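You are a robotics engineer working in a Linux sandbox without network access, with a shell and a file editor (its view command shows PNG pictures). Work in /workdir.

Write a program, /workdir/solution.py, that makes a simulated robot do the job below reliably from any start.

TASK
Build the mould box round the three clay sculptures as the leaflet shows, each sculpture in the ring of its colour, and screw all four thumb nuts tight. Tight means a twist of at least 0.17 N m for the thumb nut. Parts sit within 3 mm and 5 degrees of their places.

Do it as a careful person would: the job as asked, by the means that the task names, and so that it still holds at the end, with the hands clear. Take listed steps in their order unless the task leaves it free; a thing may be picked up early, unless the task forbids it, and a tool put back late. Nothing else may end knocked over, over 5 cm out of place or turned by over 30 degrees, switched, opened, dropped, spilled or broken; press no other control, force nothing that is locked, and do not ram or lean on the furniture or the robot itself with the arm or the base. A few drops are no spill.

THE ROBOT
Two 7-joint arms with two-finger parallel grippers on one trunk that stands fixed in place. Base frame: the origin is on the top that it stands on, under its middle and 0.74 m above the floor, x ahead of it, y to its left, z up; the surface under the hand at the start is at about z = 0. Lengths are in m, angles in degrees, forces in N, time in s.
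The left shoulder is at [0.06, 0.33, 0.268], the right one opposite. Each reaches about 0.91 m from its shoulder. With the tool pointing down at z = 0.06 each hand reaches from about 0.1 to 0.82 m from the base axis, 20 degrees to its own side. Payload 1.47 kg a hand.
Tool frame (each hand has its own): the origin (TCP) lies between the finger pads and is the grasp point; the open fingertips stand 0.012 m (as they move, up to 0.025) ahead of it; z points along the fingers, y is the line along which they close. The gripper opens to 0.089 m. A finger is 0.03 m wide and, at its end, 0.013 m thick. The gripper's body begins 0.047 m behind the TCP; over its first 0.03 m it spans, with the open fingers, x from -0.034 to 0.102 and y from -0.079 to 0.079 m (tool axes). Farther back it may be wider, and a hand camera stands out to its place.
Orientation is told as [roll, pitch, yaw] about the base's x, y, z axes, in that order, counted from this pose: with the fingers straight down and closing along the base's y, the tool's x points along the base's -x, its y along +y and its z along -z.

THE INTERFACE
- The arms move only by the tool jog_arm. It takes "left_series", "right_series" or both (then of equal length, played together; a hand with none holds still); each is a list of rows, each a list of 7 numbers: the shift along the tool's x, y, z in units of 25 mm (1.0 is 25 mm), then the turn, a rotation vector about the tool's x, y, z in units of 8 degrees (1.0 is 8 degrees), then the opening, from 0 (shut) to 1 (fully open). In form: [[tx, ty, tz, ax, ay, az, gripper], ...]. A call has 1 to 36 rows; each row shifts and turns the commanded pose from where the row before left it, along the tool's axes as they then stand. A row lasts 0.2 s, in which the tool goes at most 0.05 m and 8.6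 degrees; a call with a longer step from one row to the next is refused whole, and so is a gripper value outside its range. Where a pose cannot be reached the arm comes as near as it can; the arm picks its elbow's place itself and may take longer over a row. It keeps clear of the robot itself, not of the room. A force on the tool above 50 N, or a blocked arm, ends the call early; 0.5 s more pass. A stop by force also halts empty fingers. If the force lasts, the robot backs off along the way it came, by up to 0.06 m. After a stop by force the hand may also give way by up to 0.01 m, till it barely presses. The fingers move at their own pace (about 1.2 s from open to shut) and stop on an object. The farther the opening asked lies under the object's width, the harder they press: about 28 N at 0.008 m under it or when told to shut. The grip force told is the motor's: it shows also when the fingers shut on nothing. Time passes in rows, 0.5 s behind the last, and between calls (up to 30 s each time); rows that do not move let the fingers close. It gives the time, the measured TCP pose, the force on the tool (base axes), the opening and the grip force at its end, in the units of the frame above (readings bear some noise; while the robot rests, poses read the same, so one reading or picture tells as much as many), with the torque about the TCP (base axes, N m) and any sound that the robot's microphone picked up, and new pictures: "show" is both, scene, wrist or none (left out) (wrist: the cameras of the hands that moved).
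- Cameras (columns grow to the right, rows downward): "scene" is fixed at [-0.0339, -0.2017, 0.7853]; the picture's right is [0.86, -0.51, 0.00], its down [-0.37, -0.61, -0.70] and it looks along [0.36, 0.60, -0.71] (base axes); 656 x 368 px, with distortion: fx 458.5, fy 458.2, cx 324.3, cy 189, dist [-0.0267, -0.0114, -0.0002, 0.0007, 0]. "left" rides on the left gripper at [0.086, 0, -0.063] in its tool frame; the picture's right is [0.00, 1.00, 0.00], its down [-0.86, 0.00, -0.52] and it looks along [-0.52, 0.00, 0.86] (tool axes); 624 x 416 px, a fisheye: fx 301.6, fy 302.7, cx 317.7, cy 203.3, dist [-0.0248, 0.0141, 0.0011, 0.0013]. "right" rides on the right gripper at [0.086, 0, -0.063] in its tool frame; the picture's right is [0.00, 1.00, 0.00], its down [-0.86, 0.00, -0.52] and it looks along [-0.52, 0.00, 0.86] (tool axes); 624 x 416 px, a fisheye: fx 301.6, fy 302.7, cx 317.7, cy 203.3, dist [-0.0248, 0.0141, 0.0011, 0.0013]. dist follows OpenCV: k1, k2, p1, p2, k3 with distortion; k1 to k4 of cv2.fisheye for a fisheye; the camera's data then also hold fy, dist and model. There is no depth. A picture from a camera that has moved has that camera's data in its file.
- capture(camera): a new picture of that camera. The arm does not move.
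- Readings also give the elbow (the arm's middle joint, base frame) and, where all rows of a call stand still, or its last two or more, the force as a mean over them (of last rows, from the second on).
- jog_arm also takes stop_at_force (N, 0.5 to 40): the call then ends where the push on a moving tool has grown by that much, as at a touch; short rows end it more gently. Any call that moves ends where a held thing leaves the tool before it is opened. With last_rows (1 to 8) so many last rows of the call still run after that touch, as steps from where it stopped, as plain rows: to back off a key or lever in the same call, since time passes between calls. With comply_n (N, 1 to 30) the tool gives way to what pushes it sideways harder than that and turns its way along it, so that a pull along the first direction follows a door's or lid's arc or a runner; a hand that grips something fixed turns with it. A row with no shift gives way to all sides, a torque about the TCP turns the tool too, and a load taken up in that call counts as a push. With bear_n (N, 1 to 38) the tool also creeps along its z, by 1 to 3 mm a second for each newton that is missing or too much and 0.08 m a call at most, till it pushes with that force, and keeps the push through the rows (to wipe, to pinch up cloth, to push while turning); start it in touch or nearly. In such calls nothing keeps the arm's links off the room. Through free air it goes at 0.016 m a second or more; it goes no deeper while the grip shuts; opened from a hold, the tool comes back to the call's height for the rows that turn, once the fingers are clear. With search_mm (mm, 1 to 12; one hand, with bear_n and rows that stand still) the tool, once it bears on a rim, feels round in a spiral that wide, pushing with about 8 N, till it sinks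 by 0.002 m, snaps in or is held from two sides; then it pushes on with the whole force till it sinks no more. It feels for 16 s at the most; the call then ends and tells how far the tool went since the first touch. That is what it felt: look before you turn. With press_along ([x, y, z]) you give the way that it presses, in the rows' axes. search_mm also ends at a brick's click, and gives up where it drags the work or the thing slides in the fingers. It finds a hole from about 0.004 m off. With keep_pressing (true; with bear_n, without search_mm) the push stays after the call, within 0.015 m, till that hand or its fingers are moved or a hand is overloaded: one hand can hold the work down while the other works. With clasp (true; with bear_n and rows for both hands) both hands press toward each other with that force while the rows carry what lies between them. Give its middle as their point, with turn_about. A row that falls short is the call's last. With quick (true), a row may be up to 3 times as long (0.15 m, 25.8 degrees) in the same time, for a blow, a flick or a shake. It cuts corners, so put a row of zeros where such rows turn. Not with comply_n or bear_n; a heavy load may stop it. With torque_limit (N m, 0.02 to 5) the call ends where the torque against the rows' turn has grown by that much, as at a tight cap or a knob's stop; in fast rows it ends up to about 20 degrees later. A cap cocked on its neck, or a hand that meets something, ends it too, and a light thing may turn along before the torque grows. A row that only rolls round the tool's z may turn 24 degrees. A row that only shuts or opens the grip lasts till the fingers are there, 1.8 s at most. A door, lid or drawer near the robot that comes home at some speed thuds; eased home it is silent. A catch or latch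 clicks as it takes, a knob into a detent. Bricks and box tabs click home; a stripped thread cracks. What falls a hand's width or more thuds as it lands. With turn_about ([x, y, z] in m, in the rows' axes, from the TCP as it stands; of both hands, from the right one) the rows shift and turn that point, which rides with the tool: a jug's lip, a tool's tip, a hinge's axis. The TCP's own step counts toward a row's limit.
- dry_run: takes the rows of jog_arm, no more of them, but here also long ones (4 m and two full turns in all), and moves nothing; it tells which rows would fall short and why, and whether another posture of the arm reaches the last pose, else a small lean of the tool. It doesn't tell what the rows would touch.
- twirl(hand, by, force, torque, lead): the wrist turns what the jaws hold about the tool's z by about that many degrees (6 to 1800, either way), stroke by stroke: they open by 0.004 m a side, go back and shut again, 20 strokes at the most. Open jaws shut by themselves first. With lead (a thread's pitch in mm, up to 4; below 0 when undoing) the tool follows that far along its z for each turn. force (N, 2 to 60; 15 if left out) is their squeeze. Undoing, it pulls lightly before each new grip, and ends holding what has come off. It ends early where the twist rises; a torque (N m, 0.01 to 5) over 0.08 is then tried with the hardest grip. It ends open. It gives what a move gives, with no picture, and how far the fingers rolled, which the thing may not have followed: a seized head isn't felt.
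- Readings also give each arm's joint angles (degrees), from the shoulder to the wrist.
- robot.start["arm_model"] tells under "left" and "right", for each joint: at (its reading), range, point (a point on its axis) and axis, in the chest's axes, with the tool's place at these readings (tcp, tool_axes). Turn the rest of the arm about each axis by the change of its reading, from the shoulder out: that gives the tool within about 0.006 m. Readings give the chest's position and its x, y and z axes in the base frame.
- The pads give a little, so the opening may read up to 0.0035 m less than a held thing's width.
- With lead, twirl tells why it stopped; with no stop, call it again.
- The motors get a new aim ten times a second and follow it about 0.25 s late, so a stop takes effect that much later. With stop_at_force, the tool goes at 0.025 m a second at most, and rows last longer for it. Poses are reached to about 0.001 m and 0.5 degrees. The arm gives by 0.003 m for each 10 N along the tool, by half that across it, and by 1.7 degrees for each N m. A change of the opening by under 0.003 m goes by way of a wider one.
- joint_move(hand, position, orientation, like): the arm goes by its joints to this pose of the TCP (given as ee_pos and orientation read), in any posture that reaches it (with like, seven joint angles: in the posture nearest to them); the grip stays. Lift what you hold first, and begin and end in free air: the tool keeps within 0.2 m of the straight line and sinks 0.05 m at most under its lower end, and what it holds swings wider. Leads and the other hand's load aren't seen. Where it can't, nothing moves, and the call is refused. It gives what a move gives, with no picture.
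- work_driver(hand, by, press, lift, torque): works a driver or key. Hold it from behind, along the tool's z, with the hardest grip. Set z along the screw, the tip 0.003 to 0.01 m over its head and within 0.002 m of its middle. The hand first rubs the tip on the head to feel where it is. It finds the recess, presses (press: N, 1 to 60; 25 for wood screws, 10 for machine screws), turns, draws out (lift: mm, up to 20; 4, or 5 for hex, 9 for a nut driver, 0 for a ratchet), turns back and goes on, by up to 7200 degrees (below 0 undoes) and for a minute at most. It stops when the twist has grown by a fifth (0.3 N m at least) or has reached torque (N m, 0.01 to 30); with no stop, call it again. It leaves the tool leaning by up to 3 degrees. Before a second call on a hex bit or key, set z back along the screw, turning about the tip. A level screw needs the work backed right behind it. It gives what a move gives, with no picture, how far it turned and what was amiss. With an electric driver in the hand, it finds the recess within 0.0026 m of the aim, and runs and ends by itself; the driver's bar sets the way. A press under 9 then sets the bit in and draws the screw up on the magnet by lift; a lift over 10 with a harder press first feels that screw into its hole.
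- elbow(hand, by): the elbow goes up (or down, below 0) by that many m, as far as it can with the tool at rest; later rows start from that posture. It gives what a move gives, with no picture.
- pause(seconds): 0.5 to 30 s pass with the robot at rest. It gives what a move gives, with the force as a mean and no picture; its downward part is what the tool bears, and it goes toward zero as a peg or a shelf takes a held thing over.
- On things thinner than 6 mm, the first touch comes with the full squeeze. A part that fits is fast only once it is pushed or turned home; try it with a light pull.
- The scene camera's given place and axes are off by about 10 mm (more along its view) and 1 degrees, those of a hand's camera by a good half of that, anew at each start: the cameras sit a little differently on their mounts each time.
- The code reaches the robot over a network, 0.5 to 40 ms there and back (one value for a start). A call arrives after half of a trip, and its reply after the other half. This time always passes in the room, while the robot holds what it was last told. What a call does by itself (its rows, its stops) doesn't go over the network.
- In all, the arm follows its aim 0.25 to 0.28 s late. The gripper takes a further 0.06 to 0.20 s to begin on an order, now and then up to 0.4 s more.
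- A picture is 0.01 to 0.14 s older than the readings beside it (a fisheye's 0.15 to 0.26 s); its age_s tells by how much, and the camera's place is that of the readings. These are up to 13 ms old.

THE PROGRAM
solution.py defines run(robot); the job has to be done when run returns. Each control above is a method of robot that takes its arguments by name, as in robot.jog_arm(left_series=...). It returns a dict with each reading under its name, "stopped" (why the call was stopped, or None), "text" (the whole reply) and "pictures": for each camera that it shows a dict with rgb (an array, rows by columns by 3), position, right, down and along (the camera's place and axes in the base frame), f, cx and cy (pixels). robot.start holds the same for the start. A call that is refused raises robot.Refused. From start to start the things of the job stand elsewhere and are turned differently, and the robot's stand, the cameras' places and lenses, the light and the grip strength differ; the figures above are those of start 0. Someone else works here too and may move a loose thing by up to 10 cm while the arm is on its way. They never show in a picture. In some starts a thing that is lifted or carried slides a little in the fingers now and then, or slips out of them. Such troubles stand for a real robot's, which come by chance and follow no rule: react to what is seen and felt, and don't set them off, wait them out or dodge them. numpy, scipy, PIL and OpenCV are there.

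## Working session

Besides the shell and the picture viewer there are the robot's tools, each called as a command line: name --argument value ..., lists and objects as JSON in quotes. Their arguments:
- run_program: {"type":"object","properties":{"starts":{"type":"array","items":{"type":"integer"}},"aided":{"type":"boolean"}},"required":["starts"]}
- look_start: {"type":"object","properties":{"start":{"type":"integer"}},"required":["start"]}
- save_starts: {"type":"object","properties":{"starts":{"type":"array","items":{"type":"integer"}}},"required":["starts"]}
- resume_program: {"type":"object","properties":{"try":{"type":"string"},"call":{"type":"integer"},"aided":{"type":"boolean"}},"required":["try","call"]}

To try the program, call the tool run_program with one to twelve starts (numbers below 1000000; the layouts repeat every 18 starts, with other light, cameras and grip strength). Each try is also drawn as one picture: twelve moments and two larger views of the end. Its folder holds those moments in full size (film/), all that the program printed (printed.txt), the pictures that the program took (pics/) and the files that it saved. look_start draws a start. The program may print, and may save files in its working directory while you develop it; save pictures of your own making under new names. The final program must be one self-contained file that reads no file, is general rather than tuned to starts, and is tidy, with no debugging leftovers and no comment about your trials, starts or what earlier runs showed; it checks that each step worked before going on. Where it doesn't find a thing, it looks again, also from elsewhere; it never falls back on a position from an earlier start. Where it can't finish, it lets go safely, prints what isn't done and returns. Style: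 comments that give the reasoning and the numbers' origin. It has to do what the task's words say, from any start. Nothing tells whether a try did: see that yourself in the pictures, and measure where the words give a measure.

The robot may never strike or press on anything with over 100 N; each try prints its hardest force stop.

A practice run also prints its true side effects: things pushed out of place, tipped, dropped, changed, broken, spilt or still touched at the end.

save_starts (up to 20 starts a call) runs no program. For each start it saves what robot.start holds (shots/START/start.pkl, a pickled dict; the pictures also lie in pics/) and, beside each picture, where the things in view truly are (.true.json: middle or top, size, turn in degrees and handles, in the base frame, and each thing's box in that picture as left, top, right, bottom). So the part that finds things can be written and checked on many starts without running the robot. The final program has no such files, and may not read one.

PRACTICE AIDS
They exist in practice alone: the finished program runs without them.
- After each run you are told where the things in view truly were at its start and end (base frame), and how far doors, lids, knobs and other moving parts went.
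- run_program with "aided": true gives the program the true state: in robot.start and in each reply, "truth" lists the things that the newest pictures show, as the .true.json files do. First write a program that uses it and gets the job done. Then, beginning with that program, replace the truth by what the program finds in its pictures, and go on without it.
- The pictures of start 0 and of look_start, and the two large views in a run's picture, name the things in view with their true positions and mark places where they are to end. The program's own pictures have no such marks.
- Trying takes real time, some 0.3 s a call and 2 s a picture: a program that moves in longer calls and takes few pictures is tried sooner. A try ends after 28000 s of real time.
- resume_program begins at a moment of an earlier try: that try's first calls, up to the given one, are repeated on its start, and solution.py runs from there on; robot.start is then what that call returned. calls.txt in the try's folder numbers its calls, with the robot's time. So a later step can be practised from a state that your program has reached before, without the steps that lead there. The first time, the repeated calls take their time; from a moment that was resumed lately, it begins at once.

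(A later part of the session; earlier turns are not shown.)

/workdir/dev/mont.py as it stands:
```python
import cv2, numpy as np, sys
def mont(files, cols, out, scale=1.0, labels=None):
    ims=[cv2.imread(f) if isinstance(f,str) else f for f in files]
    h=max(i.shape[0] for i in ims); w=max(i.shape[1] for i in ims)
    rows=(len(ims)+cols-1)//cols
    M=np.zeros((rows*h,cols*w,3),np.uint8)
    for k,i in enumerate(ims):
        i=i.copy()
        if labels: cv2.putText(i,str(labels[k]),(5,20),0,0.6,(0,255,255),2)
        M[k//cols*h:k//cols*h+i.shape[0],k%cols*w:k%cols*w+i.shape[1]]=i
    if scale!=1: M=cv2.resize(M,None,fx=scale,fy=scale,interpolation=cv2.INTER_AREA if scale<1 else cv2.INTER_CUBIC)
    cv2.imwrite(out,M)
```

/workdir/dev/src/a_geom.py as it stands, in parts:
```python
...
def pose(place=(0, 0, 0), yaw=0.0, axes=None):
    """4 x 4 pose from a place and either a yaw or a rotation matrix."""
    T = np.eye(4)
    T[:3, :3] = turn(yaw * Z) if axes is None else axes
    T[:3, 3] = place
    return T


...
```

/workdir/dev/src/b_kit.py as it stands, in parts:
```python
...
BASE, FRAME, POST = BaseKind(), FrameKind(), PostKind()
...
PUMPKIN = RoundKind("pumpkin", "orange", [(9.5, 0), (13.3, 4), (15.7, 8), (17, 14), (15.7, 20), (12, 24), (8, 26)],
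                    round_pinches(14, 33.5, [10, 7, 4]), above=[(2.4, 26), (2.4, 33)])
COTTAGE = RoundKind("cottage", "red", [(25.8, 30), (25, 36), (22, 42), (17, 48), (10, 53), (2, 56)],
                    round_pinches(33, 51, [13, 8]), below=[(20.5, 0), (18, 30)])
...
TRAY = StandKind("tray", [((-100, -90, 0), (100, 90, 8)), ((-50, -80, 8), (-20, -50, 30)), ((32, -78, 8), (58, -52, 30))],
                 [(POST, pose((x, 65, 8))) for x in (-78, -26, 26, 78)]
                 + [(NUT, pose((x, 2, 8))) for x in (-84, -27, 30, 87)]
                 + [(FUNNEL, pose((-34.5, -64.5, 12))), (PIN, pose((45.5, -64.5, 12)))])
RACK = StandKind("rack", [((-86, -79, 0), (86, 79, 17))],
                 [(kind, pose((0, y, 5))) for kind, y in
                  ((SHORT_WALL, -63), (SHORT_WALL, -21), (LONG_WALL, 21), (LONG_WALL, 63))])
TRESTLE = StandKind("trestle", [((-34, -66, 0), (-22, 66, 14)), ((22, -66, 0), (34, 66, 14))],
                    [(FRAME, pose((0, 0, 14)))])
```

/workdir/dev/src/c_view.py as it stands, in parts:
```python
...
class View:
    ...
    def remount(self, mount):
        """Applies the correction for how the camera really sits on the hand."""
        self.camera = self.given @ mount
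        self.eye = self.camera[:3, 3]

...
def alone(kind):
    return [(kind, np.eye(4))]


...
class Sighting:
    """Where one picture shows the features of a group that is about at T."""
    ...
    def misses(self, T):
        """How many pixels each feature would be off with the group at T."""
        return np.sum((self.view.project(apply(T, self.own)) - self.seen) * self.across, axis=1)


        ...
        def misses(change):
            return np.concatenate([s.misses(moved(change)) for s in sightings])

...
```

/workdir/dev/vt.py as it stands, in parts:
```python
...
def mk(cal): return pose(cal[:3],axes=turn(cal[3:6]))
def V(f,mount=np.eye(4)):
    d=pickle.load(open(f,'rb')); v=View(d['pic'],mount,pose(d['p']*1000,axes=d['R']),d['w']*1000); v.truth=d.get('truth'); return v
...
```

View /workdir/v/a.png

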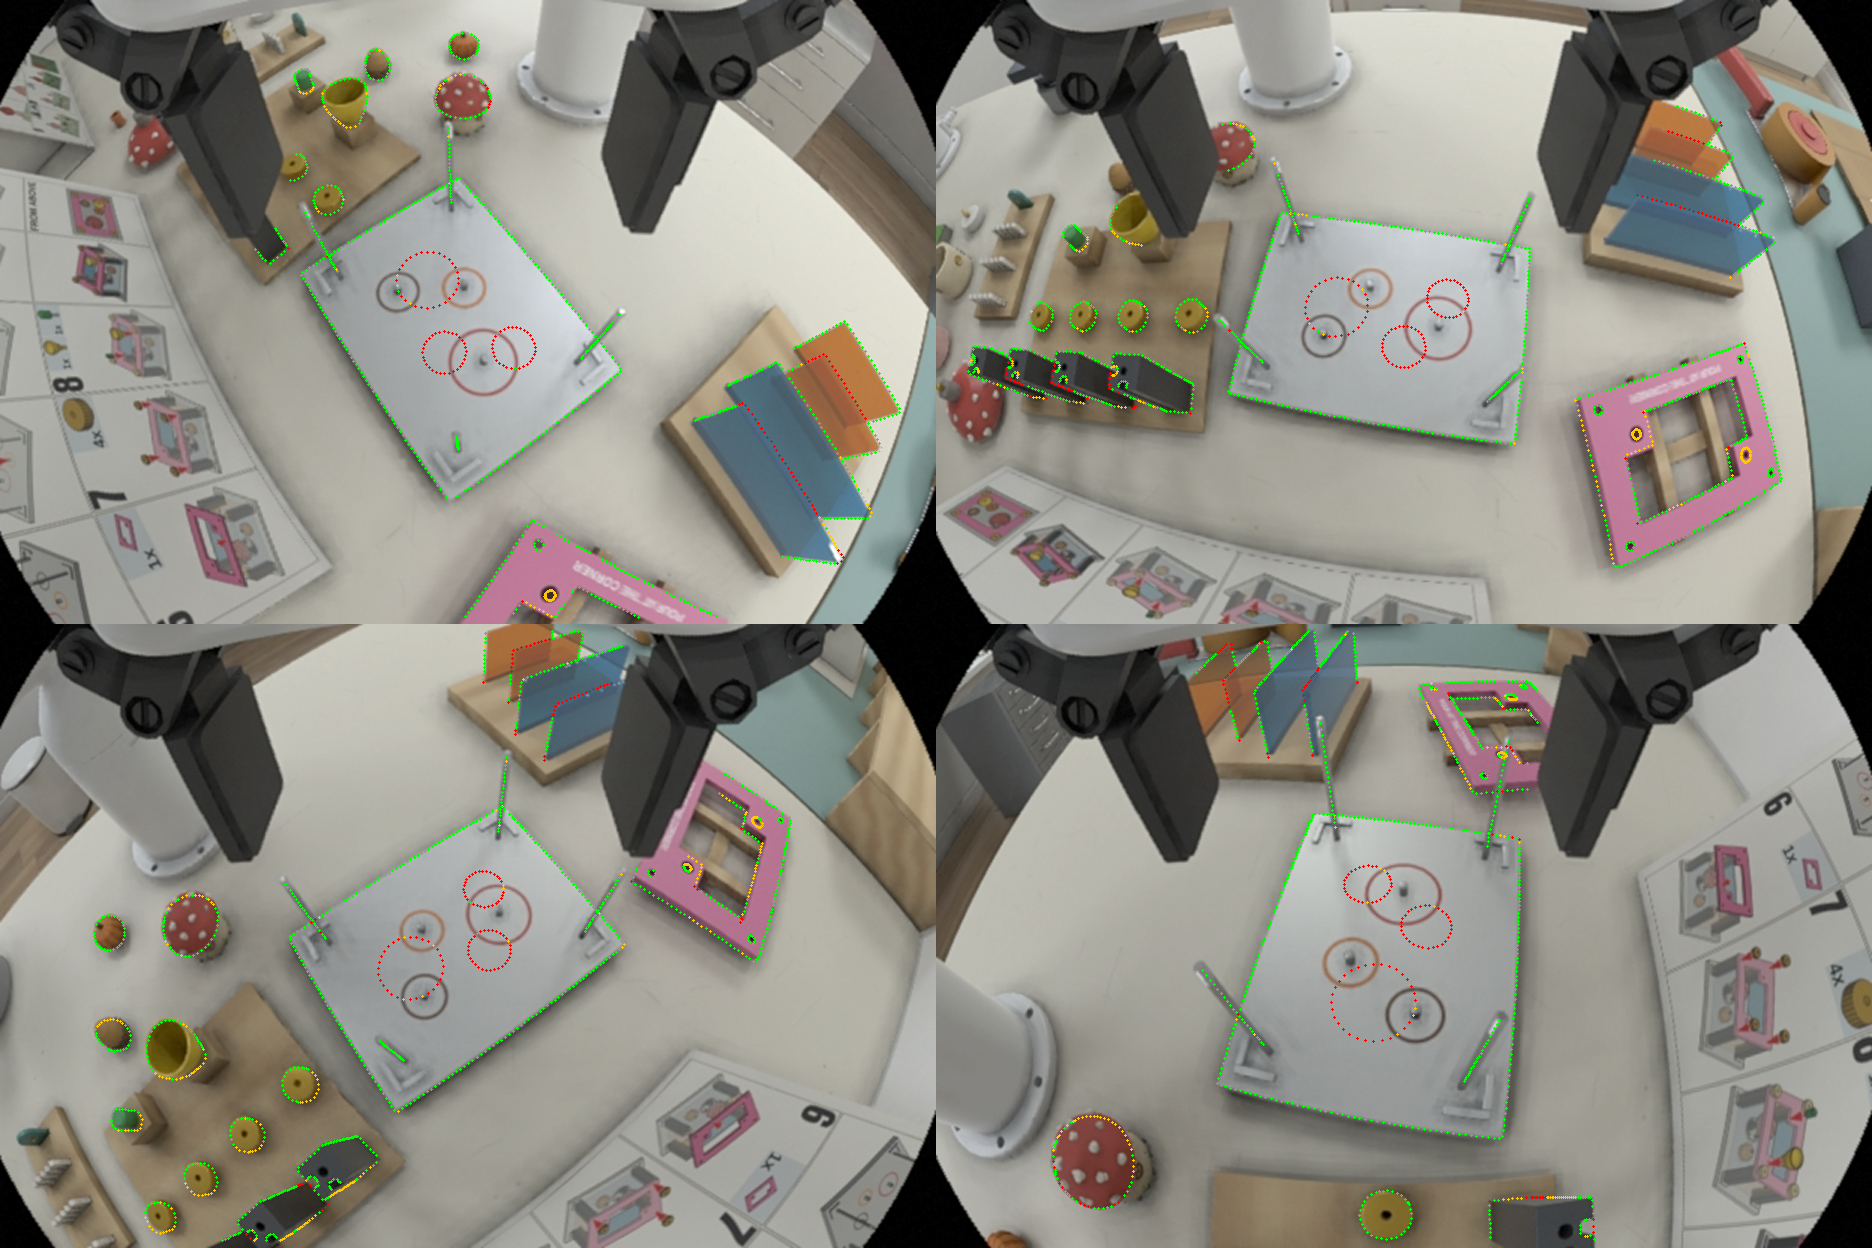

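```bash
cd /workdir/dev; cat > t5.py <<'E'
from vt import *
from t2 import world
from scipy.optimize import least_squares
M=mk(np.array([-5.6,3.4,-1.6,.42,.38,.2])); d='../runs/006_start1/'
vs=[V(d+f'cal{i}.pkl',M) for i in range(21)]
G=[(alone(BASE),pose((346.7,432.7,0),-99.8)),([(TRAY,np.eye(4))]+TRAY.holds,pose((344.4,197.2,0),-90)),([(RACK,np.eye(4))]+RACK.holds,pose((231.6,696.4,0),-99.6)),(TRESTLE.holds,pose((455.8,671.1,0),-78)),(alone(PUMPKIN),pose((107,208,0))),(alone(COTTAGE),pose((191,288.5,0)))]
S=[[Sighting(v,g,T,[],3) for v in vs] for g,T in G]
f0=vs[0].focal.copy(); c0=vs[0].centre.copy(); k0=vs[0].lens.copy()
def res(x,free):
    x=x*free
    for v in vs: v.remount(mk(x[:6])); v.focal=f0*(1+x[6]/100); v.centre=c0+x[7:9]; v.lens=k0+[x[9]/100,0,0,0]
    return np.concatenate([s.misses(T@pose((*x[10+3*i:12+3*i],0),x[12+3*i])) for i,(g,T) in enumerate(G) for s in S[i]]+[x*0.02])
for fr in ([0,0,0,0],[1,0,0,0],[1,1,1,0],[1,1,1,1]):
    free=np.r_[np.ones(6),fr,np.ones(18)]
    o=least_squares(res,np.r_[-5.6,3.4,-1.6,.42,.38,.2,np.zeros(22)],args=(free,),loss='cauchy',f_scale=.5); x=o.x
    print(round(o.cost),x[:10],[ (T@pose((*x[10+3*i:12+3*i],0)))[:2,3].round(1).tolist() for i,(g,T) in enumerate(G)], -99.8+x[12])
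E
python3 t5.py
```

```text
1998 [-5.62  3.73 -1.83  0.5   0.36  0.05 10.65 -3.62 -3.74 -0.47] [[346.7, 432.7], [344.9, 196.4], [231.0, 696.1], [455.5, 671.6], [108.7, 207.0], [191.8, 287.5]] -99.6637580050918
1996 [ -5.62   3.74  -1.51   0.5    0.36   0.06  -0.11   8.15   3.18 -10.97] [[346.7, 432.7], [344.9, 196.4], [231.0, 696.2], [455.6, 671.7], [108.5, 206.8], [191.8, 287.5]] -99.66611392104136
1988 [-5.66  3.85 -1.6   0.4   0.23  0.06 -0.08 -0.74  0.6  -8.96] [[346.7, 432.7], [344.9, 196.3], [231.0, 696.2], [455.6, 671.7], [108.5, 206.9], [191.7, 287.5]] -99.66892168490365
1988 [-5.66  3.84 -1.67  0.4   0.23  0.06 -0.05 -0.74  0.61 -0.03] [[346.7, 432.7], [344.9, 196.3], [231.0, 696.3], [455.6, 671.7], [108.5, 206.9], [191.7, 287.5]] -99.6689940768869
```

```bash
cd /workdir; ls runs/011_start12/pics | head -5; cat runs/011_start12/pics/$(ls runs/011_start12/pics | grep json | head -1) | head -c 700; echo; grep -o "STOP.*" runs/010_start*/log.txt | sed 's/.*STOP//; s/row [0-9]*/row/; s/{.*//' | sort | uniq -c | sort -rn | cut -c1-330; grep -h "dry" runs/011_start12/log.txt | cut -c1-300 | head -4; grep -h "fall short" -r runs/*/log.txt runs/*/printed.txt | cut -c1-400 | head -3; df -h /workdir | tail -1
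```

```text
000_left.json
000_left.png
000_right.json
000_right.png
000_scene.json
{"position": [-0.0181, 0.7303, 0.4362], "right": [-0.0019, 1.0, 0.0002], "down": [0.8558, 0.0015, 0.5172], "along": [0.5172, 0.001, -0.8558], "f": 301.6, "cx": 317.7, "cy": 203.3, "fy": 302.7, "dist": [-0.0248, 0.0141, 0.0011, 0.0013], "model": "fisheye", "age_s": 0.177}
     48  stopped in row (left hand): force 
     11  stopped in row (left hand): it sank and bears again, or is held from two sides 
      4  the twist at the wrist rose to the torque asked for 
      3  stopped in row (left hand): the held thing left the tool 
      2  the grip shut on nothing 
      2  stopped in row (left hand): the arm was blocked (forearm on something outside) 
      1  stopped in row (right hand): force 
      1  stopped in row (left hand): the force on the tool passed its limit at 52 N (the readings are from after the stop) 
      1  stopped in row (left hand): the arm was blocked (arm near the other arm) 
      1  stopped in row (left hand): the arm was blocked 
      1  it turns too hard, or the strokes slip, at about 0.21 N m 
  #2 dry R8 every row is in reach
  #4 dry L13 every row is in reach
  #25 dry L10 every row is in reach
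  #46 dry L9 every row is in reach
-45 0.1 left hand would fall short: row 1, 2, 3, 4 (row 1: the arm would meet the robot's body; short by 0.035 m and 0.0 degrees; no clear posture reaches the last pose from here)
-45 0.12 left hand would fall short: row 1, 2, 3, 4 (row 1: the arm would meet the robot's body; short by 0.016 m and 0.0 degrees; no clear posture reaches the last pose from here)
-45 0.14 left hand would fall short: row 3, 4 (row 3: the arm would meet the robot's body; short by 0.044 m and 0.0 degrees; another posture of the arm reaches the last pose)
/dev/vda        252G  1.8G   80G   3% /
```

```bash
cd /workdir; grep -n "forearm on something" -B3 -A1 runs/010_start*/log.txt | cut -c1-330; grep -n "arm was blocked" runs/010_start*/log.txt | cut -c1-200; ls runs/011_start12/pics | tail -6; grep -n "shut on nothing" -B2 runs/010_start*/log.txt | cut -c1-200
```

```text
runs/010_start14/log.txt-103-  #84 157s jog_a L2 p[425.  221.1  84.3] o[ 0.1 -0.2 91. ] F[ 0.2  0.1 -0.7] T[ 0.01 -0.02  0.02] w36.5 g0.1  
runs/010_start14/log.txt-104-  #85 159s jog_a L1 p[425.  221.1  84.3] o[ 0.1 -0.2 91. ] F[ 0.1 -0.  -0.4] T[-0.04  0.02 -0.01] w22.0 g27.6  
runs/010_start14/log.txt-105-  #86 161s jog_a L8 p[423.5 220.  109.9] o[ 0.1 -0.3 91. ] F[-0.4  0.5 -0.6] T[ 0.06  0.   -0.01] w22.0 g28.0  
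runs/010_start14/log.txt:106:  #87 162s jog_a L17 p[424.  222.  109.5] o[ 0.2  0.2 91.3] F[ 0.5 -0.6 -1.2] T[ 0.    0.   -0.01] w22.0 g27.9 STOP stopped in row 1 (left hand): the arm was blocked (forearm on something outside) {'the left forearm leant on something, up to 28 N': '', 'stops so far': 1}
runs/010_start14/log.txt-107-  #88 capture left
--
runs/010_start14/log.txt-350-  #275 664s jog_a L11 p[382.5 169.4 460.4] o[ -0.1   0.1 107.5] F[ 0.1 -0.2 -0.3] T[-0.02  0.01  0.02] w55.5 g0.0  {'left hand out of reach, approached as far as the arm can': 'row 6 (row 6: the arm would meet the other arm; short by 0.04 m and 2.0 degrees)', 'stops so far': 1}
runs/010_start14/log.txt-351-  #276 capture left
runs/010_start14/log.txt-352-  #277 667s jog_a L6 stop_a=6 p[382.6 169.7 410.5] o[ -0.1  -0.1 107.1] F[-0.4 -0.3  0.3] T[0.01 0.03 0.  ] w55.5 g0.1  {'stops so far': 1}
runs/010_start14/log.txt:353:  #278 670s jog_a L8 p[376.5 220.3 259.2] o[ -0.5   0.  107. ] F[ 1.  -0.2 -0.3] T[-0.01 -0.01  0.01] w55.5 g0.0 STOP stopped in row 6 (left hand): the arm was blocked (forearm on something outside) {'left hand out of reach, approached as far as the arm can': 'row 5 (row 5: the arm would meet the oth
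runs/010_start14/log.txt-354-  #279 671s jog_a L5 p[376.6 220.4 258.9] o[ -0.4   0.  107. ] F[-0.4  0.1  0.1] T[0.04 0.05 0.  ] w55.5 g0.0  {'left hand out of reach, approached as far as the arm can': 'row 1 (row 1: the arm would meet the other arm; short by 0.04 m and 0.0 degrees)', 'stops so far': 2}
runs/010_start12/log.txt:165:  #130 255s jog_a L18 p[664.8 -46.6 153.5] o[ -0.7  -0.7 -33.7] F[-0.1  0.5 -0.4] T[ 0.   -0.01  0.03] w0.1 g23.1 STOP stopped in row 1 (left hand): the arm was blocked (a
runs/010_start12/log.txt:175:  #134 259s jog_a L35 p[685.6  43.6 172.5] o[ -0.5  -0.7 -36.1] F[0.2 0.6 0.1] T[-0.01 -0.02  0.01] w24.0 g0.0 STOP stopped in row 5 (left hand): the arm was blocked {'the
runs/010_start14/log.txt:106:  #87 162s jog_a L17 p[424.  222.  109.5] o[ 0.2  0.2 91.3] F[ 0.5 -0.6 -1.2] T[ 0.    0.   -0.01] w22.0 g27.9 STOP stopped in row 1 (left hand): the arm was blocked (fore
runs/010_start14/log.txt:353:  #278 670s jog_a L8 p[376.5 220.3 259.2] o[ -0.5   0.  107. ] F[ 1.  -0.2 -0.3] T[-0.01 -0.01  0.01] w55.5 g0.0 STOP stopped in row 6 (left hand): the arm was blocked (fo
202_right.json
202_right.png
204_left.json
204_left.png
218_left.json
218_left.png
runs/010_start12/log.txt-255-  #200 392s jog_a L5 stop_a=6 p[358.4 396.4 126.6] o[  -0.3    0.5 -179.9] F[ 0.2  0.  -0.6] T[ 0.    0.   -0.02] w23.9 g28.4  {'hardest press of base, trunk or arm so far
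runs/010_start12/log.txt-256-DEPTH thumb nut [ 7.5 -0.2 -3.2] 1
runs/010_start12/log.txt:257:  #201 412s twirl hand=left by=1800 force=20 torque=0.25 lead=1.0 p[352.9 391.8 128. ] o[ -0.2   0.7 169.9] F[ 0.1 -0.1  0.3] T[-0.01 -0.01  0.01] w13.8 g28.1 STOP the gri
runs/010_start12/log.txt:258:    ['fingers rolled: 190.0', 'strokes: 2', 'stopped: the grip shut on nothing']
--
runs/010_start12/log.txt-299-  #234 456s jog_a L6 stop_a=6 p[275.  599.2 128.7] o[  0.    0.  150.1] F[-0.   0.1 -0.6] T[-0.02  0.01  0.02] w24.9 g27.3  {'hardest press of base, trunk or arm so far': 
runs/010_start12/log.txt-300-DEPTH thumb nut [ 27.33 203.71  -1.3 ] 0
runs/010_start12/log.txt:301:  #235 476s twirl hand=left by=1800 force=20 torque=0.25 lead=1.0 p[274.1 599.2 125.5] o[   0.1   -0.2 -150. ] F[ 0.1  0.  -0.1] T[ 0.01 -0.01  0.02] w0.0 g22.8 STOP the g
runs/010_start12/log.txt:302:    ['fingers rolled: 120.0', 'strokes: 2', 'stopped: the grip shut on nothing']
```

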